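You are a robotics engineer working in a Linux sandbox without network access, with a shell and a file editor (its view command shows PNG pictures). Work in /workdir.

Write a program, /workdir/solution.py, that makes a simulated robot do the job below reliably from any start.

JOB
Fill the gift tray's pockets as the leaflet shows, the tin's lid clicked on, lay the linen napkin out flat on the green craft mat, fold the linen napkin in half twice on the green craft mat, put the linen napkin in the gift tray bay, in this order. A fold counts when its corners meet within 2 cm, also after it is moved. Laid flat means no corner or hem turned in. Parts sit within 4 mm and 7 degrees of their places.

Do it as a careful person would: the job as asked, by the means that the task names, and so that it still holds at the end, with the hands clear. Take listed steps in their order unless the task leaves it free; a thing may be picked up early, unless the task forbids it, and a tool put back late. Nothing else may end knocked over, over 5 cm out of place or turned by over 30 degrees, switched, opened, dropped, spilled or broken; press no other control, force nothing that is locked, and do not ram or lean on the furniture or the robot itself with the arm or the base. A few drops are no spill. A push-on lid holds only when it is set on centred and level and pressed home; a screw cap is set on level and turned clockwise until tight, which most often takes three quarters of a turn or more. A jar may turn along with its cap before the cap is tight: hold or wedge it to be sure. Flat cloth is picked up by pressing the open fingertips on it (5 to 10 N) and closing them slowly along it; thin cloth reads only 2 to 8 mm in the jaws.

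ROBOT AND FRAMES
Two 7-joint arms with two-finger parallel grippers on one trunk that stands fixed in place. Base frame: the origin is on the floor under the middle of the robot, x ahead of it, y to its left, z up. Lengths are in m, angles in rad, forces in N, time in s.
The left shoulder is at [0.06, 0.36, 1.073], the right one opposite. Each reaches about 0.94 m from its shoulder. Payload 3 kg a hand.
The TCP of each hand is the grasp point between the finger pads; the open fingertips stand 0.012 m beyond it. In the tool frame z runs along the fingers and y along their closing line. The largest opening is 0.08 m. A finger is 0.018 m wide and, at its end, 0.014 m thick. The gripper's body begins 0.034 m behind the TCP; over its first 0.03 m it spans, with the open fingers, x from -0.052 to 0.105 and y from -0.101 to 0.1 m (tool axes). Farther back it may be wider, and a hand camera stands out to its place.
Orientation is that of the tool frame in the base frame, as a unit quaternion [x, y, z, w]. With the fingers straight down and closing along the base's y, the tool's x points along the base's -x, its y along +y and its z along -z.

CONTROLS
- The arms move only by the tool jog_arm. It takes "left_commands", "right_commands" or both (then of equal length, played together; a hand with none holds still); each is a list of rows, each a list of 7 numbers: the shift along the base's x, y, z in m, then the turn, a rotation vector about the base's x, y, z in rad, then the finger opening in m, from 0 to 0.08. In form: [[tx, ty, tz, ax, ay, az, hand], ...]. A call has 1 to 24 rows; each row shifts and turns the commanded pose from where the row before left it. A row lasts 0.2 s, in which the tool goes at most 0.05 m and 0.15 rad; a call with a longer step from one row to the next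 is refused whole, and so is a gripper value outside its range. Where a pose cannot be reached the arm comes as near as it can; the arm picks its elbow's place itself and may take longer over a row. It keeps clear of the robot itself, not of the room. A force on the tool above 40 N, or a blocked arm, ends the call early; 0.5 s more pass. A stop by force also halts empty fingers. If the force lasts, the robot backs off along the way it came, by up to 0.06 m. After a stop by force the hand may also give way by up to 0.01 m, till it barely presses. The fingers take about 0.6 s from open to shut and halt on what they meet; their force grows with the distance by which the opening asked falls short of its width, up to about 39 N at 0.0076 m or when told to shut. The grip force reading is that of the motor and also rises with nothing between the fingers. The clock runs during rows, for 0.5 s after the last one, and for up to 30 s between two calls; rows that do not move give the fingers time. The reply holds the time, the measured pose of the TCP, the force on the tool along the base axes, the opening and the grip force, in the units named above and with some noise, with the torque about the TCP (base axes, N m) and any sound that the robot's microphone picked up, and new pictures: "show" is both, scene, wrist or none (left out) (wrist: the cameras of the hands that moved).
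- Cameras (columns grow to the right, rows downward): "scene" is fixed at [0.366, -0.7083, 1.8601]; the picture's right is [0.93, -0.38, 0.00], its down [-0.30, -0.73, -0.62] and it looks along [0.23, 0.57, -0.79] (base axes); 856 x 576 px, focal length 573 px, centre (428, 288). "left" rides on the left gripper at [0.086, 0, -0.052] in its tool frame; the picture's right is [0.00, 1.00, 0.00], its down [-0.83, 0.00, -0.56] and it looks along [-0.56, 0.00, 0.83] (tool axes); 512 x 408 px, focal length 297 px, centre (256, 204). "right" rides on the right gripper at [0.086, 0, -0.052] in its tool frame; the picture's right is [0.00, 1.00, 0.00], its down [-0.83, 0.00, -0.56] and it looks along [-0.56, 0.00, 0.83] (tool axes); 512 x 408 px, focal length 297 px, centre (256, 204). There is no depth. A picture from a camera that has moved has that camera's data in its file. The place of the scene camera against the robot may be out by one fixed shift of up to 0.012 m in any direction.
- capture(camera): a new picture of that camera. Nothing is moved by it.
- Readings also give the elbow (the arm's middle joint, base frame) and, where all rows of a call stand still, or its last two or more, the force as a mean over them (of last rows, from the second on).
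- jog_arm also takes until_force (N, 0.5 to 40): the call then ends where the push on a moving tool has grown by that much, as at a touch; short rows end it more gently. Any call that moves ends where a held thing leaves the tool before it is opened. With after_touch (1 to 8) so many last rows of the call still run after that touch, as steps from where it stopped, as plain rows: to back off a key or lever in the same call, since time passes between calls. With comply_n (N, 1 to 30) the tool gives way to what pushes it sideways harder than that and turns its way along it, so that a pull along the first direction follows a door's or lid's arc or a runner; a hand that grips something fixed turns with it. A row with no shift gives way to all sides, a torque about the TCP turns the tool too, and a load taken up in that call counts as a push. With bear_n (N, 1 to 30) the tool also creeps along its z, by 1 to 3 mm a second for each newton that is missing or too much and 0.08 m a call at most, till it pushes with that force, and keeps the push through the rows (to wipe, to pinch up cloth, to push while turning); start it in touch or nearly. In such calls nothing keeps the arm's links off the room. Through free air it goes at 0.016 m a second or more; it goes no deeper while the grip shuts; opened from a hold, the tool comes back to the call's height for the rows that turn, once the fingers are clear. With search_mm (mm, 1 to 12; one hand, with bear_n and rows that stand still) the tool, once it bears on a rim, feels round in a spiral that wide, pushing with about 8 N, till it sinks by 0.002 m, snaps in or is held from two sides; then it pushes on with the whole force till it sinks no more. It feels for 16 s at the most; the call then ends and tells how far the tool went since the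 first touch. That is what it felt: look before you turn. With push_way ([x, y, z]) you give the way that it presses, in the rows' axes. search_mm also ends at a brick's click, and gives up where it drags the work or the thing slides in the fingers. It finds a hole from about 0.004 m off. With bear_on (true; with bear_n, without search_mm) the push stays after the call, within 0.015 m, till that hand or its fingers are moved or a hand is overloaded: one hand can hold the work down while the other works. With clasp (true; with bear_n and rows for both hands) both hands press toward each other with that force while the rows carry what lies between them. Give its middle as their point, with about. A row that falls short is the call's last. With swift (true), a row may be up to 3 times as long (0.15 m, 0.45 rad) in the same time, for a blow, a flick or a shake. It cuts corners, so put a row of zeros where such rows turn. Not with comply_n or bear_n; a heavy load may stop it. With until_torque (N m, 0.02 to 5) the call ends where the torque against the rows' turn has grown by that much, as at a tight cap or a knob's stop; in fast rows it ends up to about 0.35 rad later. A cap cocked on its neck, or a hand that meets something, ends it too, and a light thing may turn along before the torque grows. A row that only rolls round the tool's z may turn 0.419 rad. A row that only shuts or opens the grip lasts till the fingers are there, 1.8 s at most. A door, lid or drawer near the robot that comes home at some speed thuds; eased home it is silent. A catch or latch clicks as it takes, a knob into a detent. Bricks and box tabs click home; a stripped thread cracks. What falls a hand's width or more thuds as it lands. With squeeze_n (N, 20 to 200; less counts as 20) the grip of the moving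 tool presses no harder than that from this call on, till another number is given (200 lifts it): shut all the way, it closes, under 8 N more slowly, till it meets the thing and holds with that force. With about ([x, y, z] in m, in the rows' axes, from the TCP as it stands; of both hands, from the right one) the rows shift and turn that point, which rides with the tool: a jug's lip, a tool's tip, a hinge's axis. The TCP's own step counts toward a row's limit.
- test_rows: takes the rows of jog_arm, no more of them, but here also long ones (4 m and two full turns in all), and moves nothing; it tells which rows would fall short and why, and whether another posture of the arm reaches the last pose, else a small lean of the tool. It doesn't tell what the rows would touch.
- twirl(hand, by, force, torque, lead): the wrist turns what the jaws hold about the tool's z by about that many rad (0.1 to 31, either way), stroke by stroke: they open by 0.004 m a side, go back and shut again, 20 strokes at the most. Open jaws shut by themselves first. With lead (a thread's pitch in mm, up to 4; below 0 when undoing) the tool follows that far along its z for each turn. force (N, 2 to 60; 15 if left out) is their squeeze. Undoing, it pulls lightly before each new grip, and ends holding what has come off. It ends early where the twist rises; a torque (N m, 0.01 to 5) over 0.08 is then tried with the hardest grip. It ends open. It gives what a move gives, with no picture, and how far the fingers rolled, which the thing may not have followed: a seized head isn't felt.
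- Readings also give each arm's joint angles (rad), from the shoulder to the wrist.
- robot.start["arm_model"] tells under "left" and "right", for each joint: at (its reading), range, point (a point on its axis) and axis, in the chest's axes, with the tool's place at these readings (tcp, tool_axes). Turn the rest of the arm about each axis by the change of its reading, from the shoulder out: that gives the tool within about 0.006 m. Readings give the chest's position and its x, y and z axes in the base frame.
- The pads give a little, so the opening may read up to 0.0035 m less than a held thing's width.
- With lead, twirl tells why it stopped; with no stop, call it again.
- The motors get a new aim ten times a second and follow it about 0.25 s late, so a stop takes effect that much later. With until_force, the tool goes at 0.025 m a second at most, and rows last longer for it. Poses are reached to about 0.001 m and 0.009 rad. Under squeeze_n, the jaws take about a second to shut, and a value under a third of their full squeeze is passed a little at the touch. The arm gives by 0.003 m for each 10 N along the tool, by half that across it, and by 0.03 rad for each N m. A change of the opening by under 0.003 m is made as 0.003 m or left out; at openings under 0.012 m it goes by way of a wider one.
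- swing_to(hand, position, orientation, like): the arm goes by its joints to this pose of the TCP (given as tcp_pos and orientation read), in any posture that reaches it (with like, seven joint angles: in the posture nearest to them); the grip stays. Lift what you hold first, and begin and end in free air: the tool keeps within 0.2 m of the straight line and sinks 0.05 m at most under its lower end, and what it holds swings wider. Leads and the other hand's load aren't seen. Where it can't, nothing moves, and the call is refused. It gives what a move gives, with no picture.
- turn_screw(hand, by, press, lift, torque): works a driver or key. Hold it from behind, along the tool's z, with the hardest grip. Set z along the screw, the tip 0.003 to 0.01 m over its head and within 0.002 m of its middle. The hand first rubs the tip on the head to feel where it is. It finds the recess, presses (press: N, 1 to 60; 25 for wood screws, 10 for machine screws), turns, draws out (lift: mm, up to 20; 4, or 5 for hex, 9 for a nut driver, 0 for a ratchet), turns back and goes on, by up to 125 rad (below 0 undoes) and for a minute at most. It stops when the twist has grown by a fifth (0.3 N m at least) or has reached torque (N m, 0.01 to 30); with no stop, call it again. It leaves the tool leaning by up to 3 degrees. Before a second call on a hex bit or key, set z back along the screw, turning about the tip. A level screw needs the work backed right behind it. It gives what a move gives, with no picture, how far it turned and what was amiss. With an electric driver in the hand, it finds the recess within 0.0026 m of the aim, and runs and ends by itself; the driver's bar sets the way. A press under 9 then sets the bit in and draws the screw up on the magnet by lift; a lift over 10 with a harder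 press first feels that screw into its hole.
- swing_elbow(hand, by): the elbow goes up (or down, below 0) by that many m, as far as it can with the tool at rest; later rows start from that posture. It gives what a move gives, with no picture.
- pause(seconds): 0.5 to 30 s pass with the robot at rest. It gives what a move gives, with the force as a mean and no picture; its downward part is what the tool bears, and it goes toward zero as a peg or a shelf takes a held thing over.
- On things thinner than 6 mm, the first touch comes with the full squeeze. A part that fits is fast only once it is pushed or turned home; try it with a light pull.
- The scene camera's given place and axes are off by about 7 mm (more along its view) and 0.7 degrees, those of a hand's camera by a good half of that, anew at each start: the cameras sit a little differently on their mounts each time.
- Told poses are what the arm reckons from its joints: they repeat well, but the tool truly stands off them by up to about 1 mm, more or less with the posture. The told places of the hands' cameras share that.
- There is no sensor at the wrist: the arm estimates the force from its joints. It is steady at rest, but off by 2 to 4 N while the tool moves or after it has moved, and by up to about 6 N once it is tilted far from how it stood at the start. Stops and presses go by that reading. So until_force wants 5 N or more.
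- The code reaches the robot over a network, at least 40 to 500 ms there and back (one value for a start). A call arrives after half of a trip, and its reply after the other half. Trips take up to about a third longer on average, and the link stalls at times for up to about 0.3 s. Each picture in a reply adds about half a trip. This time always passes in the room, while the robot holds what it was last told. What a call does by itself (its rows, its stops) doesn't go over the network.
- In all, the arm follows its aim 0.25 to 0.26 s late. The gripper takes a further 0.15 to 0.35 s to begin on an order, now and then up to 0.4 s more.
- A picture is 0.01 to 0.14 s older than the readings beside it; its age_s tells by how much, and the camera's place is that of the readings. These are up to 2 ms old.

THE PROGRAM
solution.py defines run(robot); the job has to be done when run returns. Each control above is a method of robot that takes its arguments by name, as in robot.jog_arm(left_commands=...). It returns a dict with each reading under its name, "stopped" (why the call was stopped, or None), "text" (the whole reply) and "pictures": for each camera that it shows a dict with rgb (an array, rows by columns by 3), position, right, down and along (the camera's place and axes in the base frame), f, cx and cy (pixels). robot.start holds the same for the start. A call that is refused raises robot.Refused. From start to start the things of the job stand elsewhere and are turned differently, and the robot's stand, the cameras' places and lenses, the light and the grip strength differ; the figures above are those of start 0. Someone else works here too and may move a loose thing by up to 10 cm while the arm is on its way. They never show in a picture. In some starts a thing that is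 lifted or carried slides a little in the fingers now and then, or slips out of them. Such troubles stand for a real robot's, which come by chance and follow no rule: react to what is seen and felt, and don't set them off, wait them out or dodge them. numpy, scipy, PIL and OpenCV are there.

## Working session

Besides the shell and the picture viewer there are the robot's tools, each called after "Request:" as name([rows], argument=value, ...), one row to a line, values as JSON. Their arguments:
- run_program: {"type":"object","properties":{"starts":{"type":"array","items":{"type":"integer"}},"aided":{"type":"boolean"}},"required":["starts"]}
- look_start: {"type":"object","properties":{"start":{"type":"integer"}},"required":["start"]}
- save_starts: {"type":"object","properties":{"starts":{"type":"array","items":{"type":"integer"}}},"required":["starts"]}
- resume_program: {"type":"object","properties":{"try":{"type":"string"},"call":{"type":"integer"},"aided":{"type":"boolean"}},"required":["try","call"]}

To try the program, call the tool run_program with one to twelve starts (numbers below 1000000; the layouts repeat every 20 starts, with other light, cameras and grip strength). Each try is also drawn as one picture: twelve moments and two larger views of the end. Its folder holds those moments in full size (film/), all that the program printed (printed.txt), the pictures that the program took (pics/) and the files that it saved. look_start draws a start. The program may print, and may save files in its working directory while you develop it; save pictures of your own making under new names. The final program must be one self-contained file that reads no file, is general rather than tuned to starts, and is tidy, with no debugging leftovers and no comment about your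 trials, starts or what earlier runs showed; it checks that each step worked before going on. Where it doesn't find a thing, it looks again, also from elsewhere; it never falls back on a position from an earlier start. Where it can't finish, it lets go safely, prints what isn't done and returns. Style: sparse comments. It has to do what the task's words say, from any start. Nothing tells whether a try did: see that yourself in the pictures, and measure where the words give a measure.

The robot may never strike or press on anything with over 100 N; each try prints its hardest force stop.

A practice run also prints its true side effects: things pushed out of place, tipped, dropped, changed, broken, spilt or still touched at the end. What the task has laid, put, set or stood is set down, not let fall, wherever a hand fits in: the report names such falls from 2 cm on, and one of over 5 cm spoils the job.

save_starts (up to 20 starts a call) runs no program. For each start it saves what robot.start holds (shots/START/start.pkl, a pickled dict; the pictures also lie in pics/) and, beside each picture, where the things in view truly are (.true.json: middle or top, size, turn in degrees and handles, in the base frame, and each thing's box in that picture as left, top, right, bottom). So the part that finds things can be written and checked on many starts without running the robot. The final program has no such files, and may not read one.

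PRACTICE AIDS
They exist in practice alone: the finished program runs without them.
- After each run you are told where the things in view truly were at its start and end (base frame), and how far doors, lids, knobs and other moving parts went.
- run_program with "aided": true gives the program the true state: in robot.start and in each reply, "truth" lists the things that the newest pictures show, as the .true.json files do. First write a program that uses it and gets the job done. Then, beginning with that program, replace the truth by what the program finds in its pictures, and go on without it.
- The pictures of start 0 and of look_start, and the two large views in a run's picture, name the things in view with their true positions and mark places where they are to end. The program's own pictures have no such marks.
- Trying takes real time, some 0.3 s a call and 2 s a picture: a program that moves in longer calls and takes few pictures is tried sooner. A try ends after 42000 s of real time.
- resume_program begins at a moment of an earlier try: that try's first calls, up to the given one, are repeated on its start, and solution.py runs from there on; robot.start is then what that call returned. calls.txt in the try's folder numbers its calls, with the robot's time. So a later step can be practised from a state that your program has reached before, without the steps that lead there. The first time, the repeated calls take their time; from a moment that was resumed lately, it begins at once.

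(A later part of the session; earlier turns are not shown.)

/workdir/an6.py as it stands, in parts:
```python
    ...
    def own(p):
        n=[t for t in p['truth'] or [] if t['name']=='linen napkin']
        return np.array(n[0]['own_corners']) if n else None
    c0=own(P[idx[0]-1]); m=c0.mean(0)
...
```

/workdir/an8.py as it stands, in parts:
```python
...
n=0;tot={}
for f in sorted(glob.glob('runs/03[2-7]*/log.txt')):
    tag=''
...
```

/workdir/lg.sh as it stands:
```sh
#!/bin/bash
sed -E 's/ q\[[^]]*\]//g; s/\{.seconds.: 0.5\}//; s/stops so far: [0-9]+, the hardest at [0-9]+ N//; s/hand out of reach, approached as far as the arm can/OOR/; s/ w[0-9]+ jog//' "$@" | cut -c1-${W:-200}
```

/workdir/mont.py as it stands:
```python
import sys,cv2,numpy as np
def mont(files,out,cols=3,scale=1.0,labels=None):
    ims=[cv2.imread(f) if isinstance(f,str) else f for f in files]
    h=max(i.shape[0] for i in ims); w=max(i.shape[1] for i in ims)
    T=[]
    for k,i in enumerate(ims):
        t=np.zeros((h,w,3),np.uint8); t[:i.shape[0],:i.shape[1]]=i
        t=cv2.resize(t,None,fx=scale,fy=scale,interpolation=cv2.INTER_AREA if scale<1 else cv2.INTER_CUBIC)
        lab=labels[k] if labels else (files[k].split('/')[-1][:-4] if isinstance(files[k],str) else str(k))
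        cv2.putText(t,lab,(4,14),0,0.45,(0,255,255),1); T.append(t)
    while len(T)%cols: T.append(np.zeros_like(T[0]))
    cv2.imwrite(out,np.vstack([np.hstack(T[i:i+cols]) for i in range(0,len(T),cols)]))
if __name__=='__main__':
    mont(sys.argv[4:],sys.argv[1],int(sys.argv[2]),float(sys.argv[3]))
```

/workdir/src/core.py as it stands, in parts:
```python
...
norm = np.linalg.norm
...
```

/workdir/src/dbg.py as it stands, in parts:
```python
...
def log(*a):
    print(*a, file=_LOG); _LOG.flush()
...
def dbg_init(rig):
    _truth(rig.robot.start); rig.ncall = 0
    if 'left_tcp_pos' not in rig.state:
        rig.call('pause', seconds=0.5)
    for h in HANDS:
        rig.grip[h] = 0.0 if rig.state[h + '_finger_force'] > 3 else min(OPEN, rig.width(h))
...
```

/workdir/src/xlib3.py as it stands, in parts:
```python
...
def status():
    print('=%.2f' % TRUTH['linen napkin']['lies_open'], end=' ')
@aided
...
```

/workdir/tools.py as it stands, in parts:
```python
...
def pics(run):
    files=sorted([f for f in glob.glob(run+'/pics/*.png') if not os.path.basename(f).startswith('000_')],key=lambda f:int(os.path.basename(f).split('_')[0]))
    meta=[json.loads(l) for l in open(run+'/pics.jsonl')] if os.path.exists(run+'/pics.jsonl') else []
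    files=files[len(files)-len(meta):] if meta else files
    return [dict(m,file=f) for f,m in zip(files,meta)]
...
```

```bash
cd /workdir; cat > an9.py <<'E'
from tools import *
import re
F=[];L=[]
for r in sorted(glob.glob('runs/03[567]*')):
    P=pics(r); log=open(r+'/log.txt').read()
    W=re.findall(r'WOUND (\S+) (\S+)',log); U=re.findall(r'untwist (\S+)',log)
    lays=[i for i,p in enumerate(P) if p['tag']=='lay' and P[i-1]['tag']!='lay']
    def nap(p):
        n=[t for t in p['truth'] or [] if t['name']=='linen napkin']
        return n[0] if n else None
    segs=log.split('## lay')
    for k,i in enumerate(lays):
        j=next((j for j in range(i,len(P)) if P[j]['tag']=='o'),None)
        if j is None or nap(P[i]) is None: continue
        # find matching segment
        seg=[s for s in range(1,len(segs)) if f"\n{P[i]['call']} pic" in segs[s]][0]
        w=re.findall(r'WOUND (\S+) (\S+)',segs[seg-1]); u=re.findall(r'untwist (\S+)',segs[seg]); cy=re.findall(r'CORNER yaw (\S+) B \[([^]]*)\] D \[([^]]*)\]',segs[seg-1]); tk=re.findall(r'TAKE (\w+) (\S+) (\S+) (\S+)',segs[seg-1])
        c=np.array(nap(P[i])['own_corners']); t=np.array(P[i]['state']['left_tcp_pos']); c=((c-t)*1000).round().astype(int); c=c[np.argsort(-c[:,2])]
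        op=nap(P[j])['lies_open']
        print(r[5:],op,'side,wound',w and (w[-1][0],int(float(w[-1][1]))),'yaw',cy[-1][0],'u',int(float(u[0])),'dA',int(float(tk[[x[0] for x in tk[::-1]].index('left')*-1-1][3])),'dB',int(float(tk[-1][3])),'low',c[2:].tolist())
        if op<0.8: F+=[P[i]['file'],P[j]['file']];L+=[r[5:]+' %.2f'%op,'']
mont(F,'v/a.png',6,0.5,L)
E
python3 an9.py
```

```text
035_start0 0.49 side,wound [] yaw -107.0 u 85 dA 14 dB 10 low [[1, -307, 3], [62, -350, -290]]
035_start10 0.94 side,wound [] yaw -105.0 u -161 dA 19 dB 9 low [[11, -308, -322], [34, 9, -323]]
035_start11 0.96 side,wound [] yaw -108.0 u 85 dA 15 dB 14 low [[13, -344, -310], [3, -19, -320]]
035_start11 0.92 side,wound [] yaw -150.0 u 85 dA 20 dB 13 low [[6, -10, -301], [7, -338, -311]]
035_start14 0.99 side,wound [] yaw -223.0 u -178 dA 29 dB 10 low [[25, 23, -323], [28, -305, -333]]
035_start14 0.99 side,wound [] yaw -60.0 u 85 dA 17 dB 12 low [[-8, -6, -317], [41, -327, -323]]
035_start3 0.5 side,wound [] yaw -105.0 u 85 dA 12 dB 12 low [[-8, -309, 6], [48, -352, -296]]
035_start3 0.98 side,wound [] yaw -134.0 u -165 dA 14 dB 10 low [[27, -319, -315], [27, 9, -317]]
035_start5 0.42 side,wound [] yaw -60.0 u -178 dA 15 dB 20 low [[57, -321, -114], [52, -209, -201]]
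035_start5 0.9 side,wound [] yaw -60.0 u -178 dA 20 dB 10 low [[38, 31, -280], [14, -287, -334]]
035_start6 0.98 side,wound [] yaw -60.0 u -188 dA 12 dB 9 low [[41, 17, -320], [-1, -298, -336]]
035_start8 0.95 side,wound [] yaw 33.0 u 85 dA 14 dB 11 low [[7, -2, -322], [36, -330, -326]]
035_start9 0.87 side,wound [] yaw -60.0 u -188 dA 13 dB 13 low [[37, 18, -316], [34, -299, -339]]
036_start0 0.95 side,wound ('-1.0', 209) yaw -65.0 u 85 dA 18 dB 16 low [[33, -339, -308], [25, -24, -314]]
036_start10 0.98 side,wound ('-1.0', 154) yaw -65.0 u 85 dA 18 dB 15 low [[15, -6, -316], [3, -324, -322]]
036_start11 0.45 side,wound ('-1.0', 327) yaw -195.0 u 85 dA 12 dB 15 low [[-20, -149, -196], [-9, -278, -307]]
036_start13 0.99 side,wound ('1.0', 151) yaw -99.0 u -155 dA 20 dB 19 low [[9, -312, -308], [-20, 13, -314]]
036_start14 0.97 side,wound ('-1.0', 196) yaw -65.0 u 85 dA 16 dB 15 low [[25, -340, -312], [22, -22, -316]]
036_start3 0.58 side,wound ('-1.0', 195) yaw -65.0 u 85 dA 18 dB 12 low [[-9, -140, -220], [-10, -283, -309]]
036_start3 0.97 side,wound ('-1.0', -21) yaw -195.0 u -164 dA 15 dB 12 low [[7, 25, -285], [23, -305, -311]]
036_start4 0.98 side,wound ('1.0', 178) yaw -47.0 u -197 dA 16 dB 12 low [[15, 13, -315], [14, -307, -334]]
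036_start5 0.36 side,wound ('1.0', 211) yaw -65.0 u -178 dA 11 dB 15 low [[33, -320, -173], [-6, -250, -173]]
036_start6 0.96 side,wound ('-1.0', 244) yaw -114.0 u 85 dA 15 dB 13 low [[-14, 0, -312], [13, -322, -327]]
036_start8 0.98 side,wound ('1.0', 20) yaw -223.0 u -190 dA 16 dB 9 low [[53, 0, -314], [11, -317, -316]]
036_start9 0.98 side,wound ('1.0', 198) yaw -65.0 u -188 dA 17 dB 13 low [[33, 7, -314], [9, -312, -318]]
037_start0 0.8 side,wound ('1.0', 260) yaw -20.0 u -183 dA 18 dB 28 low [[24, -122, -231], [39, -295, -290]]
037_start1 0.98 side,wound ('1.0', 130) yaw -79.0 u -197 dA 19 dB 15 low [[39, -8, -312], [13, -320, -314]]
037_start10 0.54 side,wound ('-1.0', 177) yaw -65.0 u 85 dA 34 dB 13 low [[12, -166, -190], [-12, -247, -322]]
037_start10 0.97 side,wound ('-1.0', 75) yaw 33.0 u 85 dA 10 dB 11 low [[3, -345, -322], [-10, -12, -330]]
037_start11 0.55 side,wound ('-1.0', 293) yaw -170.0 u 85 dA 14 dB 15 low [[-10, -149, -212], [-15, -288, -311]]
037_start11 0.98 side,wound ('-1.0', 219) yaw -130.0 u 85 dA 15 dB 19 low [[36, -322, -310], [34, -1, -315]]
037_start13 0.47 side,wound ('1.0', 282) yaw -1.0 u -155 dA 21 dB 23 low [[-4, -303, 1], [33, -318, -292]]
037_start13 0.76 side,wound ('1.0', 118) yaw -130.0 u -155 dA 18 dB 17 low [[3, -345, -161], [0, -231, -175]]
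037_start14 0.98 side,wound ('1.0', 11) yaw -223.0 u -178 dA 17 dB 23 low [[-9, -329, -300], [30, -1, -315]]
037_start3 0.97 side,wound ('-1.0', 157) yaw -65.0 u 85 dA 19 dB 17 low [[7, -336, -309], [-5, -8, -314]]
037_start3 0.34 side,wound ('-1.0', 99) yaw 5.0 u 85 dA 16 dB 12 low [[36, -252, -158], [53, -269, -166]]
037_start4 0.5 side,wound ('-1.0', 312) yaw -195.0 u 85 dA 18 dB 18 low [[-27, -129, -191], [-11, -274, -308]]
037_start4 0.98 side,wound ('1.0', 265) yaw 5.0 u -197 dA 19 dB 16 low [[22, 9, -312], [-17, -313, -319]]
037_start5 0.19 side,wound ('-1.0', 255) yaw -110.0 u 85 dA 16 dB 14 low [[39, -301, -111], [-8, -387, -203]]
037_start5 0.93 side,wound ('1.0', 186) yaw -65.0 u -178 dA 16 dB 17 low [[8, -1, -310], [20, -312, -315]]
037_start6 0.82 side,wound ('1.0', 61) yaw -195.0 u -188 dA 14 dB 23 low [[7, -344, -303], [23, -23, -320]]
037_start8 0.87 side,wound ('1.0', 165) yaw -79.0 u -190 dA 15 dB 25 low [[11, -339, -294], [30, -18, -315]]
037_start9 0.91 side,wound ('-1.0', -29) yaw -195.0 u -188 dA 35 dB 17 low [[-29, 13, -294], [13, -305, -311]]
037_start9 0.86 side,wound ('1.0', 176) yaw -65.0 u -188 dA 15 dB 24 low [[13, -334, -298], [21, -15, -302]]
```

View /workdir/v/a.png

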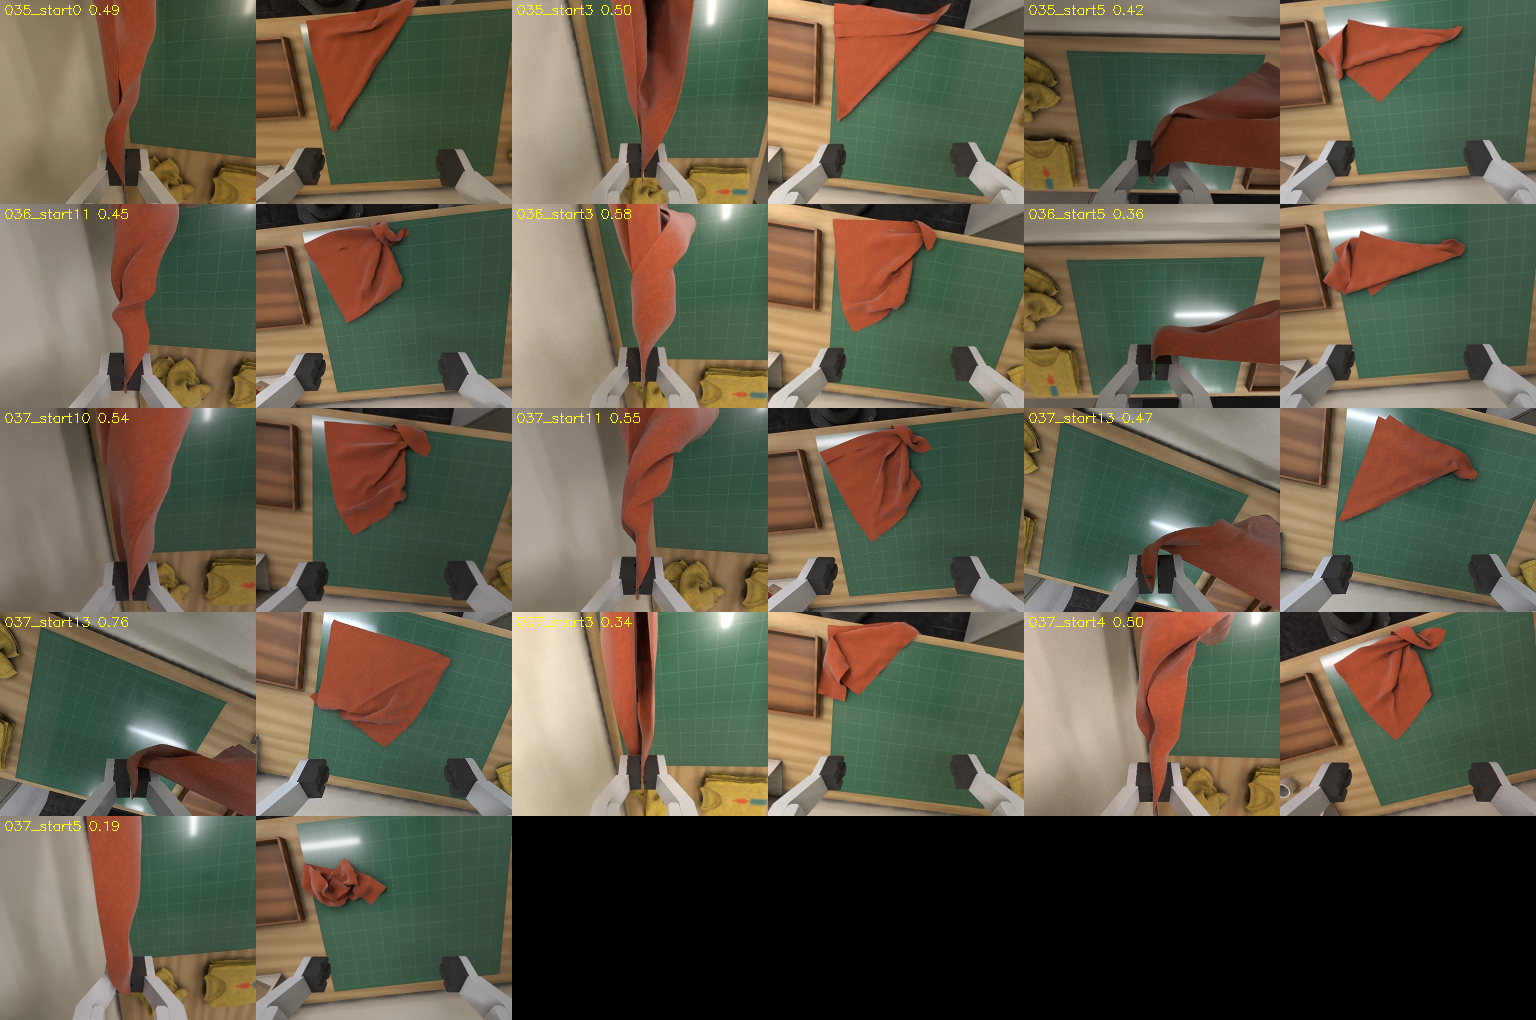

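```bash
cd /workdir; cat > an10.py <<'E'
from tools import *
F=[];L=[]
for r in ['037_start9','037_start0','036_start3','037_start6','037_start8','037_start5','037_start11']:
    P=pics('runs/'+r)
    for i,p in enumerate(P):
        n=[t for t in p['truth'] or [] if t['name']=='linen napkin']
        if p['tag']=='o' and n and n[0]['lies_open']>0.75 and (P[i-1]['tag']=='lay' or (P[i-2]['tag']=='lay' and P[i-1]['tag']=='o')):
            F.append(p['file']);L.append(r+' %d %.2f'%(p['call'],n[0]['lies_open']))
mont(F,'v/a.png',4,0.9,L)
E
python3 an10.py; grep -h "^mat\|flat?" runs/036_start13/log.txt runs/037_start3/log.txt runs/036_start3/log.txt| cut -c1-200
```

```text
mat [0.5385 0.5445] 0.0 [0.2625 0.2865] origin [0.333 0.27 ]
flat? [0.3254 0.3295 0.3363 0.3311] skew 0.0108 dent 0.0064 blunt 0.0042 area 0.974 [-0.0041  0.0036  0.3252 -0.0092  0.3258  0.3271 -0.0053  0.3291]
flat? [0.33   0.3302 0.3339 0.3311] skew 0.0076 dent 0.0196 blunt 0.0074 area 0.975 [-0.0003  0.0042  0.3297 -0.004   0.331   0.3299 -0.      0.3341]
flat? [0.3287 0.3303 0.3352 0.3319] skew 0.0091 dent 0.0305 blunt 0.0206 area 0.970 [ 0.0026  0.0057  0.3329 -0.0025  0.3322  0.3327  0.0002  0.3344]
flat? [0.3299 0.3292 0.334  0.3307] skew 0.0065 dent 0.0400 blunt 0.0352 area 0.953 [ 0.0024  0.0039  0.3316 -0.0015  0.3312  0.3325  0.0004  0.3339]
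mat [0.6855 0.5475] 0.0 [0.2625 0.2865] origin [0.419 0.257]
flat? [0.3199 0.3294 0.33   0.3229] skew 0.0260 dent 0.0079 blunt 0.0055 area 0.946 [-0.0051  0.005   0.3234 -0.0206  0.3225  0.3094 -0.      0.3248]
flat? [0.3312 0.329  0.3367 0.333 ] skew 0.0029 dent 0.0056 blunt 0.0052 area 0.987 [ 0.0015  0.0039  0.3304 -0.0029  0.3345  0.3337  0.0015  0.3351]
flat? [0.3315 0.3289 0.3366 0.3332] skew 0.0031 dent 0.0055 blunt 0.0053 area 0.987 [ 0.0016  0.0035  0.3304 -0.0033  0.3347  0.3333  0.0015  0.335 ]
flat? [0.3315 0.3295 0.3363 0.3333] skew 0.0022 dent 0.0055 blunt 0.0050 area 0.988 [ 0.0019  0.0033  0.3314 -0.0023  0.3349  0.334   0.0016  0.3348]
mat [0.6855 0.5475] 0.0 [0.2625 0.2865] origin [0.419 0.257]
flat? [0.327  0.3278 0.3331 0.3273] skew 0.0122 dent 0.0172 blunt 0.0251 area 0.960 [-0.0008  0.0071  0.3262 -0.0158  0.3375  0.3171  0.0106  0.3339]
flat? [0.3273 0.329  0.3381 0.3302] skew 0.0136 dent 0.0171 blunt 0.0248 area 0.974 [ 0.0042  0.0083  0.3328 -0.0079  0.3348  0.3302  0.0046  0.3356]
flat? [0.3288 0.3303 0.338  0.3314] skew 0.0099 dent 0.0174 blunt 0.0251 area 0.980 [ 0.0041  0.0062  0.3342 -0.0053  0.3347  0.3327  0.0033  0.335 ]
flat? [0.3301 0.3308 0.337  0.3322] skew 0.0090 dent 0.0176 blunt 0.0251 area 0.982 [ 0.0044  0.0043  0.335  -0.0052  0.3355  0.3317  0.0034  0.3344]
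```

View /workdir/v/a.png

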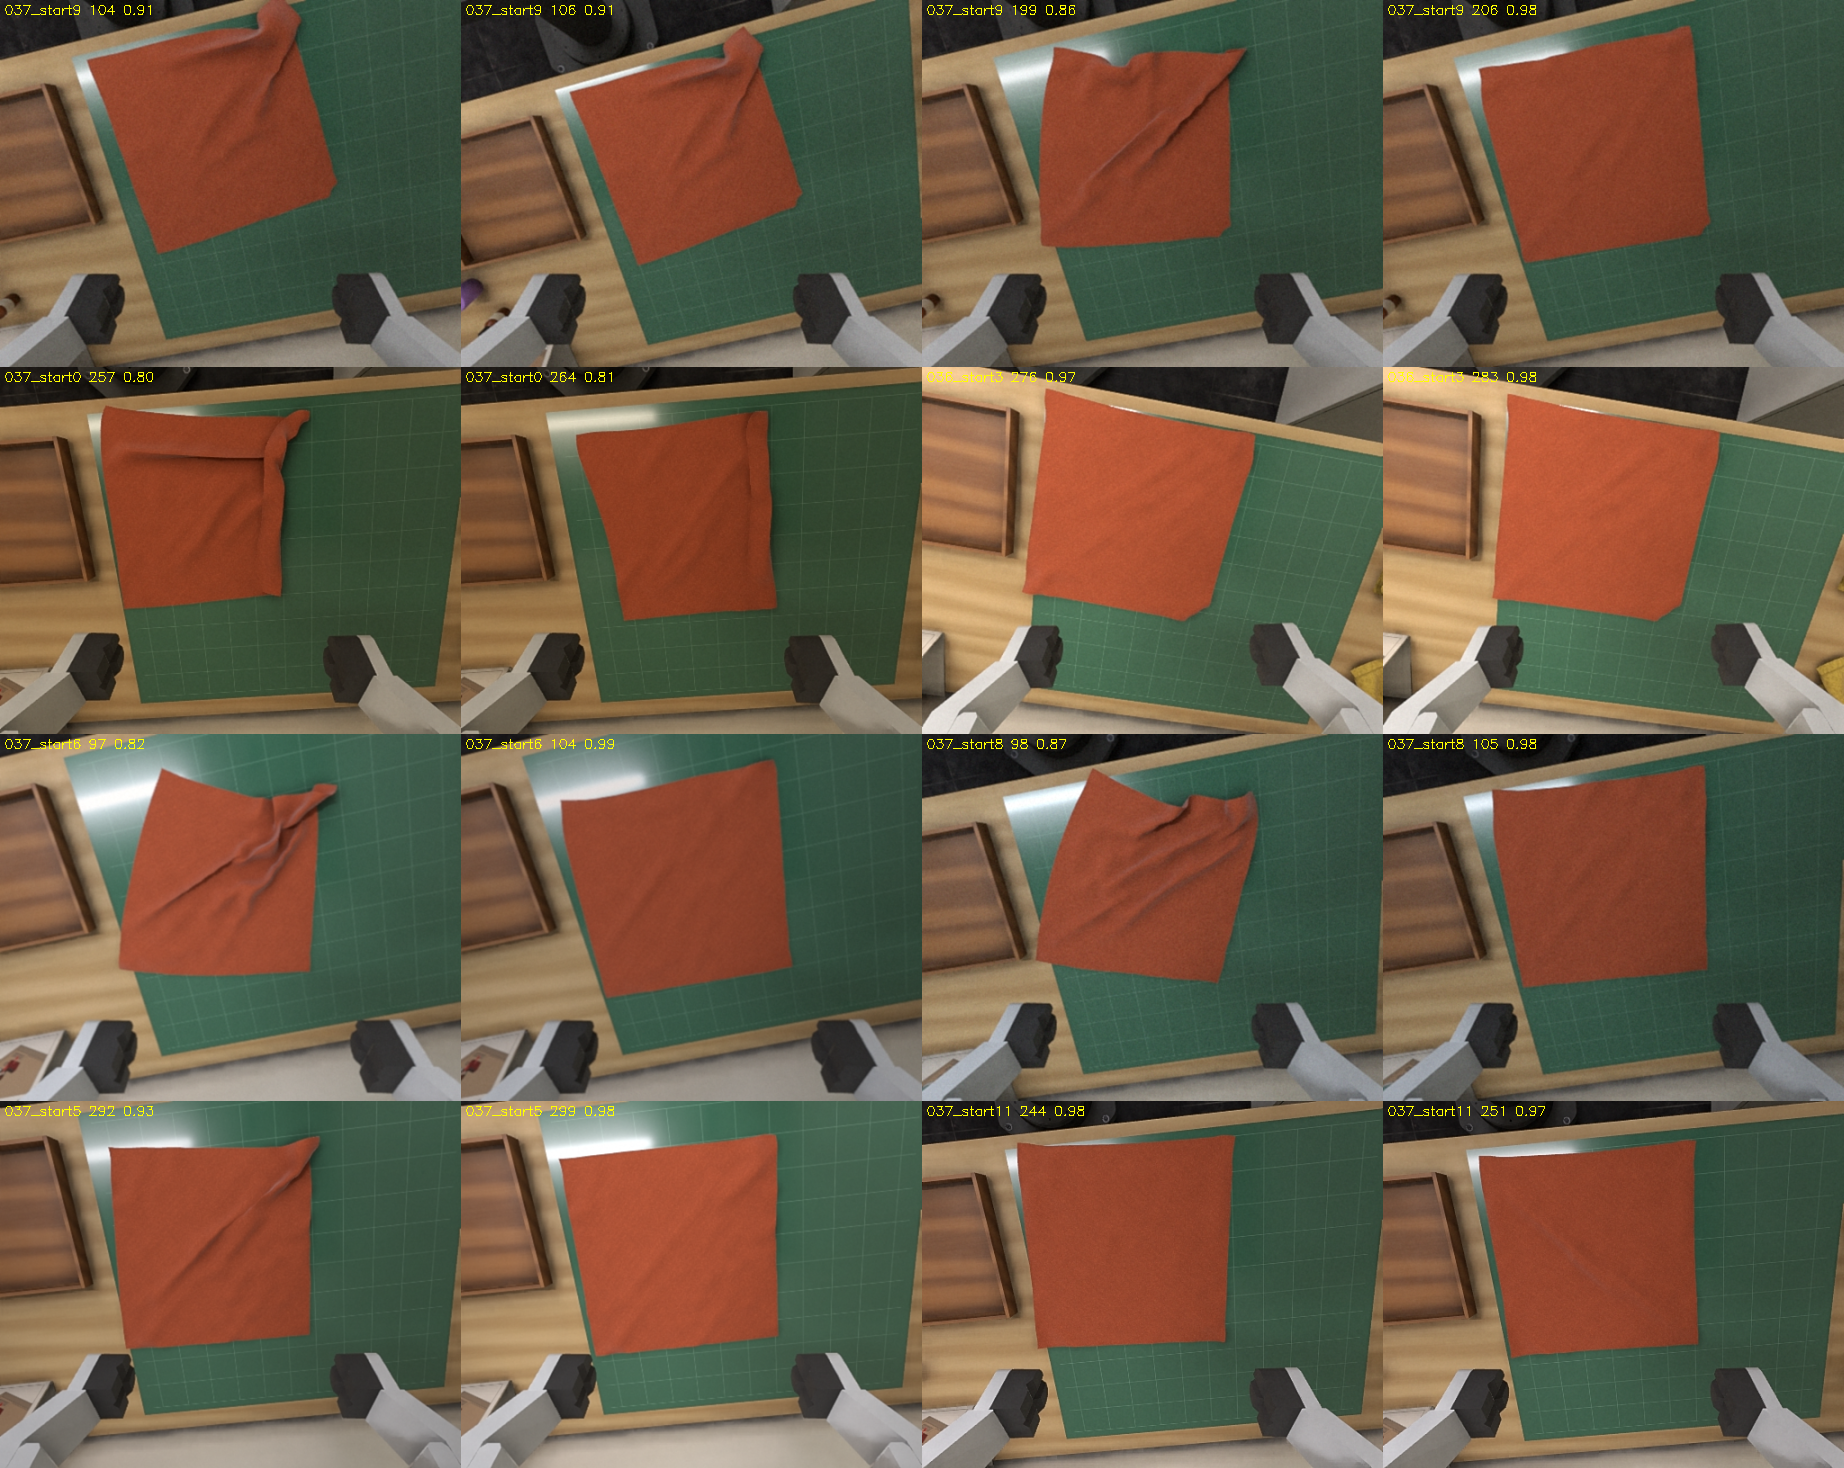

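```bash
cd /workdir; grep TRIAL runs/037*/log.txt | sed 's/runs.037_start//; s/.log.txt:TRIAL//; s/\.0,/,/g; s/\.0\]/]/g' | cut -c1-220; echo; for r in 037_start6 037_start8 037_start1; do echo == $r; awk '/^## lay/{p=1;n=0} p&&n<10{print; n++}' runs/$r/log.txt | W=200 ./lg.sh | tail -10; done
```

```text
1 0.08 0.005 0.0065 before [[6, 2], [7, 3]] len [334. 333.] moved [[37, 35], [33, 33]] side [[-3, 3], [-4, 3]] [0.0032, 0.004]
1 0.08 0.005 0.0033 before [[9, 4], [10, 1]] len [332. 331.] moved [[36, 35], [31, 30]] side [[-3, 0], [-4, -1]] [0.004, 0.0044]
1 0.08 0.005 0.013 before [[11, 5], [8, 0]] len [331. 334.] moved [[35, 34], [32, 32]] side [[-4, 1], [-6, -1]] [0.0032, 0.0044]
10 0.08 0.005 0.0033 before [[-10, -8], [-5, 18]] len [337. 332.] moved [[38, 39], [32, 30]] side [[4, 7], [0, 11]] [0.0061, 0.0106]
10 0.08 0.005 0.013 before [[-11, -6], [-12, 14]] len [331. 332.] moved [[36, 32], [34, 31]] side [[0, 4], [-1, 4]] [0.0034, 0.0125]
10 0.08 0.0027 0.0065 before [[-11, -5], [-12, 15]] len [331. 332.] moved [[38, 33], [33, 30]] side [[2, 3], [0, 1]] [0.0042, 0.0068]
11 0.06 0.008 0.0065 before [[-2, 2], [3, 3]] len [334. 329.] moved [[39, 27], [31, 25]] side [[5, 2], [3, 4]] [0.0031, 0.0037]
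11 0.08 0.0027 0.0065 before [[5, 6], [3, 1]] len [328. 330.] moved [[36, 34], [32, 33]] side [[-1, 8], [-1, 9]] [0.0034, 0.0105]
11 0.08 0.005 0.0033 before [[9, 6], [7, -2]] len [331. 333.] moved [[41, 34], [37, 30]] side [[1, 5], [0, 5]] [0.0056, 0.0074]
14 0.08 0.008 0.0065 before [[-2, 8], [33, 13]] len [333. 298.] moved [[60, 40], [53, 31]] side [[6, 7], [8, 3]] [0.0032, 0.0037]
14 0.08 0.005 0.013 before [[3, 4], [31, 16]] len [302. 274.] moved [[28, 35], [28, 16]] side [[-5, 2], [-4, 0]] [0.0053, 0.0032]
14 0.08 0.0027 0.0065 before [[4, 3], [14, 17]] len [301. 291.] moved [[14, 30], [13, 19]] side [[-13, 1], [-15, -1]] [0.0035, 0.0037]
4 0.08 0.005 0.0033 before [[1, 4], [3, 2]] len [330. 328.] moved [[37, 37], [37, 36]] side [[-3, 5], [-2, 5]] [0.0044, 0.0044]
4 0.08 0.005 0.0065 before [[1, 2], [4, 1]] len [331. 328.] moved [[39, 36], [38, 35]] side [[-4, 4], [-3, 4]] [0.0044, 0.0032]
4 0.08 0.008 0.0065 before [[1, 2], [3, 2]] len [331. 329.] moved [[39, 37], [38, 36]] side [[-4, 6], [-3, 6]] [0.0044, 0.0032]
5 0.08 0.005 0.013 before [[4, 42], [7, 5]] len [335. 332.] moved [[40, 35], [32, 31]] side [[4, 1], [21, -2]] [0.0062, 0.003]
5 0.08 0.0027 0.0065 before [[8, 24], [6, 5]] len [329. 331.] moved [[38, 30], [31, 26]] side [[0, -3], [1, -2]] [0.0032, 0.0032]
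5 0.08 0.005 0.0033 before [[8, 22], [5, 2]] len [329. 332.] moved [[39, 30], [36, 28]] side [[3, -3], [4, -4]] [0.0041, 0.0041]
6 0.08 0.005 0.013 before [[19, 5], [26, -32]] len [333. 326.] moved [[51, 27], [52, 22]] side [[0, -15], [4, -10]] [0.0048, 0.0044]
6 0.08 0.008 0.0065 before [[19, -4], [24, -33]] len [297. 292.] moved [[16, 31], [12, 24]] side [[-10, 0], [-15, 0]] [0.003, 0.0039]
6 0.06 0.008 0.0065 before [[17, 2], [20, -28]] len [322. 319.] moved [[21, 20], [19, 20]] side [[-6, 9], [-8, 6]] [0.0124, 0.003]
8 0.06 0.008 0.0065 before [[30, 16], [32, -32]] len [333. 331.] moved [[34, 26], [27, 25]] side [[0, 5], [-4, 5]] [0.002, 0.0031]
8 0.08 0.005 0.0065 before [[32, 17], [29, -25]] len [324. 327.] moved [[41, 30], [36, 21]] side [[4, -4], [4, -8]] [0.0031, 0.0035]
8 0.08 0.008 0.0065 before [[31, 16], [22, -23]] len [326. 335.] moved [[41, 33], [35, 28]] side [[0, 3], [0, 1]] [0.0035, 0.0039]

== 037_start6
## lay
untwist -188.46461581049746
86 t136.8  L [0.4822, 0.1473, 1.3872] F[-1.0, -0.4, 0.3] g0.0018 26.9N
87 t140.6  L [0.4804, 0.3211, 1.1988] F[-1.1, -3.3, -1.2] g0.0018 26.8N R [0.4821, 0.0321, 1.201] F[1.3, 2.9, 2.5] g0.0018 27.0N
88 t144.4  L [0.7458, 0.3912, 1.1164] F[-0.2, -4.7, -0.9] g0.003 26.9N R [0.733, 0.0887, 1.1192] F[-1.7, 5.3, 1.9] g0.0018 26.2N
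89 pic left [[0.753, 0.047, 0.813], [0.728, 0.082, 1.14], [0.735, 0.394, 1.124], [0.769, 0.368, 0.796]] 0.12 1.14
90 t148.7  L [0.3814, 0.3931, 0.7809] F[-0.8, -7.7, -0.3] g0.0035 27.0N R [0.3705, 0.0863, 0.7814] F[2.4, 6.8, 2.2] g0.0018 27.5N
91 pic left [[0.657, 0.036, 0.741], [0.372, 0.085, 0.804], [0.375, 0.396, 0.79], [0.678, 0.362, 0.745]] 0.88 0.804
92 pic right [[0.657, 0.036, 0.741], [0.372, 0.085, 0.804], [0.375, 0.396, 0.79], [0.678, 0.362, 0.745]] 0.88 0.804
93 t151.7  L [0.3825, 0.3946, 0.861] F[0.3, -0.2, -0.1] g0.0398 0.1N R [0.3709, 0.0845, 0.8606] F[0.3, 1.4, 2.4] g0.0398 0.0N
== 037_start8
## lay
untwist -190.07579595154257
87 t153.4  L [0.4769, 0.1499, 1.3896] F[0.8, -1.0, -0.5] g0.0016 42.2N
88 t157.3  L [0.4794, 0.3246, 1.1995] F[-0.6, -2.3, -0.9] g0.002 41.5N R [0.4814, 0.036, 1.1994] F[-0.3, 1.8, -1.0] g0.002 42.1N
89 t162.0  L [0.8676, 0.3879, 1.1169] F[-1.3, -5.1, -0.4] g0.002 41.9N R [0.8572, 0.0888, 1.1173] F[-0.2, 8.8, -3.4] g0.002 42.3N
90 pic left [[0.879, 0.049, 0.823], [0.898, 0.37, 0.802], [0.854, 0.391, 1.121], [0.836, 0.076, 1.123]] 0.14 1.13
91 t166.8  L [0.4663, 0.3955, 0.781] F[-0.9, -10.5, -2.0] g0.0031 42.3N R [0.4552, 0.0895, 0.7828] F[2.2, 11.0, 0.7] g0.002 41.8N
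92 pic left [[0.741, 0.034, 0.741], [0.769, 0.36, 0.743], [0.454, 0.399, 0.787], [0.452, 0.085, 0.807]] 0.9 0.807
93 pic right [[0.741, 0.034, 0.741], [0.769, 0.36, 0.743], [0.454, 0.399, 0.787], [0.452, 0.085, 0.808]] 0.9 0.808
94 t170.3  L [0.4672, 0.4, 0.8617] F[0.4, 0.2, -0.7] g0.0406 0.1N R [0.4545, 0.0859, 0.8626] F[1.0, -0.2, -1.0] g0.0398 0.0N
== 037_start1
## lay
untwist -197.86801019055073
98 t190.4  L [0.4828, 0.1234, 1.3865] F[-0.9, 3.0, 3.3] g0.0016 38.0N
99 t194.7  L [0.4813, 0.2967, 1.1978] F[-1.2, 0.5, 1.1] g0.0016 38.0N R [0.4817, 0.0053, 1.2001] F[0.8, 2.0, 0.1] g0.0016 37.9N
100 t198.7  L [0.7487, 0.3423, 1.116] F[-1.2, -8.3, 1.2] g0.0016 38.5N R [0.7357, 0.0417, 1.1188] F[2.0, 8.4, 1.2] g0.0016 37.4N
101 pic left [[0.762, 0.022, 0.802], [0.788, 0.334, 0.804], [0.73, 0.348, 1.121], [0.737, 0.033, 1.131]] 0.13 1.132
102 t203.9  L [0.3809, 0.344, 0.7799] F[-3.2, -16.2, 1.9] g0.002 37.7N R [0.371, 0.0403, 0.7824] F[2.6, 17.6, 2.1] g0.0016 38.5N
103 pic left [[0.67, 0.009, 0.745], [0.674, 0.342, 0.743], [0.366, 0.35, 0.792], [0.375, 0.033, 0.795]] 0.87 0.795
104 pic right [[0.67, 0.009, 0.745], [0.674, 0.342, 0.743], [0.366, 0.35, 0.792], [0.375, 0.033, 0.795]] 0.87 0.795
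105 t209.0  L [0.382, 0.3492, 0.8608] F[-2.4, 0.1, 3.3] g0.0396 0.0N R [0.3716, 0.0344, 0.8606] F[0.8, -0.8, 0.4] g0.0396 0.1N
```

```bash
cd /workdir; cat > an11.py <<'E'
import glob,re,numpy as np
for f in sorted(glob.glob('runs/03[67]*/log.txt')):
    L=open(f).read().splitlines()
    for i,l in enumerate(L):
        if l.startswith('GAPS'):
            q=next((x for x in L[i+1:i+3] if x.startswith('QUAD')),'')
            m=re.match(r'GAPS (\S+) \[([^]]*)\] (\S+)',l); c=np.array(m.group(2).split(),float).reshape(4,3)
            d=sorted(np.linalg.norm(c[a]-c[b]) for a in range(4) for b in range(a))
            g=d[1] if m.group(1) in('o1','o1b') else d[5]
            mm=re.match(r'QUAD \S+ \[([^]]*)\] flaws \[([^]]*)\] area (\S+)',q)
            print(f[5:-8].ljust(12),m.group(1).ljust(4),'gap %3d'%g,'h%2d'%(1000*(float(m.group(3))-0.742)), mm and ((np.array(mm.group(1).split(),float)*1000).round().astype(int).tolist(),(np.array(mm.group(2).split(),float)*1000).round().astype(int).tolist(),mm.group(3)))
E
python3 an11.py | sort -k2,2 -k4,4n
```

```text
037_start4   o1   gap   5 h15 ([330, 164, 336, 168], [5, 3], '0.493')
036_start9   o1   gap   7 h13 ([338, 167, 332, 168], [4, 1], '0.501')
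037_start1   o1   gap   8 h13 ([335, 167, 339, 168], [5, 4], '0.504')
036_start4   o1   gap  10 h16 ([336, 165, 340, 166], [4, 5], '0.499')
036_start6   o1   gap  10 h14 ([336, 167, 338, 166], [5, 7], '0.500')
036_start8   o1   gap  11 h17 ([335, 165, 340, 164], [5, 6], '0.494')
036_start0   o1   gap  30 h17 ([334, 164, 351, 167], [17, 21], '0.500')
037_start6   o1   gap  42 h17 ([338, 168, 352, 166], [21, 26], '0.511')
037_start5   o1   gap  47 h30 ([323, 175, 336, 144], [9, 6], '0.467')
037_start8   o1   gap  47 h17 ([337, 169, 365, 162], [24, 28], '0.510')
036_start9   o1b  gap   6 h12 ([167, 339, 169, 330], [3, 1], '0.501')
037_start4   o1b  gap   6 h15 ([169, 332, 167, 335], [6, 3], '0.499')
037_start1   o1b  gap   7 h13 ([166, 337, 170, 338], [5, 4], '0.505')
036_start4   o1b  gap   9 h15 ([168, 335, 168, 339], [5, 5], '0.506')
036_start6   o1b  gap  10 h 9 ([167, 335, 168, 336], [5, 6], '0.502')
036_start8   o1b  gap  11 h16 ([167, 336, 168, 338], [7, 7], '0.502')
036_start0   o1b  gap  40 h17 ([163, 335, 173, 348], [19, 24], '0.510')
037_start6   o1b  gap  41 h17 ([167, 338, 170, 350], [21, 26], '0.515')
037_start5   o1b  gap  42 h32 ([151, 327, 176, 336], [6, 5], '0.482')
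037_start8   o1b  gap  45 h18 ([163, 335, 172, 362], [24, 27], '0.512')
037_start4   o2   gap  11 h15 ([168, 168, 167, 170], [2, 3], '0.252')
036_start9   o2   gap  12 h21 ([171, 166, 170, 169], [6, 8], '0.255')
037_start1   o2   gap  27 h23 ([165, 166, 171, 174], [9, 2], '0.257')
036_start6   o2   gap  29 h17 ([166, 168, 174, 167], [4, 3], '0.252')
037_start5   o2   gap  30 h18 ([168, 174, 169, 173], [7, 7], '0.260')
036_start8   o2   gap  40 h22 ([170, 167, 182, 172], [12, 12], '0.264')
036_start4   o2   gap  60 h22 ([170, 185, 178, 183], [19, 19], '0.280')
036_start0   o2   gap  66 h32 ([164, 154, 184, 180], [21, 27], '0.254')
037_start8   o2   gap  72 h33 ([165, 170, 169, 190], [16, 20], '0.266')
037_start6   o2   gap  91 h33 ([158, 162, 195, 184], [14, 20], '0.265')
036_start9   o2b  gap  11 h21 ([171, 165, 170, 169], [6, 7], '0.254')
037_start4   o2b  gap  11 h16 ([168, 166, 165, 167], [4, 4], '0.247')
037_start1   o2b  gap  28 h26 ([164, 168, 170, 173], [4, 2], '0.255')
036_start6   o2b  gap  29 h25 ([167, 174, 174, 167], [4, 3], '0.258')
037_start5   o2b  gap  29 h17 ([166, 169, 170, 176], [10, 12], '0.258')
036_start8   o2b  gap  40 h23 ([169, 164, 182, 167], [13, 13], '0.258')
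036_start4   o2b  gap  60 h21 ([171, 175, 181, 190], [25, 27], '0.280')
036_start0   o2b  gap  66 h28 ([164, 157, 183, 176], [20, 24], '0.252')
037_start8   o2b  gap  72 h25 ([166, 166, 168, 189], [16, 20], '0.263')
037_start6   o2b  gap  98 h33 ([160, 158, 190, 193], [12, 16], '0.269')
037_start4   o3   gap   8 h17 ([168, 165, 176, 174], [4, 7], '0.259')
037_start1   o3   gap  17 h23 ([166, 174, 173, 174], [9, 12], '0.261')
037_start5   o3   gap  27 h35 ([164, 179, 176, 166], [14, 20], '0.256')
036_start8   o3   gap  40 h40 ([172, 176, 194, 148], [21, 24], '0.257')
036_start0   o3   gap  44 h32 ([178, 155, 183, 179], [18, 22], '0.266')
036_start4   o3   gap  68 h23 ([160, 159, 201, 219], [38, 51], '0.277')
036_start9   o3   gap  94 h40 ([204, 115, 217, 156], [19, 28], '0.243')
037_start6   o3   gap 110 h38 ([170, 220, 223, 179], [40, 56], '0.301')
036_start6   o3   gap 155 h53 ([239, 142, 237, 128], [40, 18], '0.263')
036_start10  o1   gap   7 h14 ([334, 165, 342, 170], [5, 8], '0.505')
036_start14  o1   gap   7 h13 ([335, 168, 335, 167], [4, 3], '0.501')
037_start11  o1   gap   7 h14 ([330, 168, 338, 169], [6, 3], '0.500')
037_start10  o1   gap  18 h19 ([319, 162, 344, 169], [7, 9], '0.486')
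037_start14  o1   gap  37 h21 ([331, 158, 331, 169], [5, 4], '0.482')
036_start10  o1b  gap   6 h10 ([168, 334, 169, 342], [5, 7], '0.506')
037_start11  o1b  gap   7 h13 ([166, 333, 171, 338], [7, 3], '0.503')
036_start14  o1b  gap   8 h 5 ([166, 336, 168, 334], [2, 2], '0.498')
037_start10  o1b  gap  18 h19 ([167, 326, 165, 342], [7, 8], '0.492')
037_start14  o1b  gap  35 h21 ([171, 334, 160, 329], [5, 5], '0.486')
037_start14  o2   gap  24 h26 ([168, 161, 168, 176], [12, 15], '0.251')
037_start11  o2   gap  37 h22 ([164, 167, 175, 184], [13, 16], '0.263')
037_start10  o2   gap  48 h22 ([165, 161, 176, 194], [24, 30], '0.262')
036_start10  o2   gap  90 h30 ([169, 175, 184, 190], [18, 19], '0.287')
037_start14  o2b  gap  24 h25 ([168, 160, 167, 177], [12, 16], '0.250')
037_start11  o2b  gap  38 h23 ([162, 166, 175, 182], [12, 15], '0.259')
037_start10  o2b  gap  48 h22 ([164, 162, 176, 196], [25, 31], '0.262')
036_start10  o2b  gap  91 h30 ([168, 165, 190, 224], [39, 54], '0.288')
037_start14  o3   gap  25 h47 ([169, 162, 170, 160], [7, 10], '0.241')
037_start11  o3   gap  34 h24 ([168, 168, 183, 190], [16, 20], '0.273')
037_start10  o3   gap  58 h34 ([168, 158, 186, 206], [25, 39], '0.273')
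036_start10  o3   gap  88 h35 ([170, 185, 197, 191], [20, 29], '0.294')
```

```bash
cd /workdir; cat > an12.py <<'E'
from tools import *
import re
F=[];L=[]
for r in ['037_start4','037_start1','037_start5','037_start14','037_start11','036_start9','036_start6']:
    P=pics('runs/'+r)
    for l in open('runs/'+r+'/log.txt'):
        m=re.match(r'GAPS (o2|o3|o1b) \[([^]]*)\] (\S+)',l)
        if m:
            c=np.array(m.group(2).split(),float).reshape(4,3); print(r,m.group(1),c[np.argsort(c[:,2])].round().astype(int).tolist())
    s=[p for p in P if p['tag'] in('o2','V')][-3:]
    if len(s)==3:
        for p in s: F.append(p['file']);L.append(r+' '+p['tag'])
mont(F,'v/a.png',3,1.0,L)
E
python3 an12.py
```

```text
037_start4 o1b [[163, -20, -2], [166, -18, -2], [-165, 18, -1], [-164, 22, 4]]
037_start4 o2 [[1, 1, 0], [4, 0, 0], [-7, 2, 0], [2, -3, 0]]
037_start4 o3 [[3, -1, 0], [-4, 3, 0], [2, -2, 0], [0, -1, 0]]
037_start1 o1b [[-164, 10, 0], [-170, 8, 0], [163, -10, 0], [170, -7, 2]]
037_start1 o2 [[-2, 5, -10], [-8, -8, -10], [5, 0, 8], [5, 4, 12]]
037_start1 o3 [[8, -6, -3], [-6, 4, -2], [0, 0, 1], [-2, 0, 4]]
037_start5 o1b [[-169, -30, 0], [-165, 12, 0], [170, 11, 0], [163, 6, 0]]
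037_start5 o2 [[12, -18, 0], [-10, 4, 0], [-1, 8, 0], [-1, 6, 0]]
037_start5 o3 [[14, -11, -6], [-8, 3, -4], [-2, 4, 2], [-3, 4, 9]]
037_start14 o1b [[174, -4, -1], [-157, 6, -1], [141, -17, 0], [-159, 14, 2]]
037_start14 o2 [[0, 9, 0], [12, -8, 0], [-9, 4, 0], [-3, -5, 2]]
037_start14 o3 [[13, -5, -6], [-10, 5, -2], [-2, -6, -2], [-2, 5, 10]]
037_start11 o1b [[-165, 9, -2], [164, -12, -2], [-167, 11, 1], [167, -9, 4]]
037_start11 o2 [[-14, 9, -3], [-4, 1, -2], [18, -11, -1], [-2, 1, 6]]
037_start11 o3 [[-11, 9, -4], [-4, 0, -2], [18, -9, 0], [-4, -1, 6]]
036_start9 o1b [[167, -3, -1], [166, -7, -1], [-166, 2, -1], [-166, 7, 3]]
036_start9 o2 [[5, -4, 0], [1, -2, 0], [-4, 1, 0], [-2, 6, 1]]
036_start9 o3 [[16, 46, -2], [18, 37, -1], [-14, -42, 1], [-20, -41, 1]]
036_start6 o1b [[-162, 9, 0], [-169, 1, 0], [162, -5, 0], [170, -4, 1]]
036_start6 o2 [[-19, -7, -1], [4, 2, -1], [7, 1, 0], [8, 5, 1]]
036_start6 o3 [[-56, 51, -3], [-36, 60, -3], [52, -62, 2], [40, -49, 5]]
```

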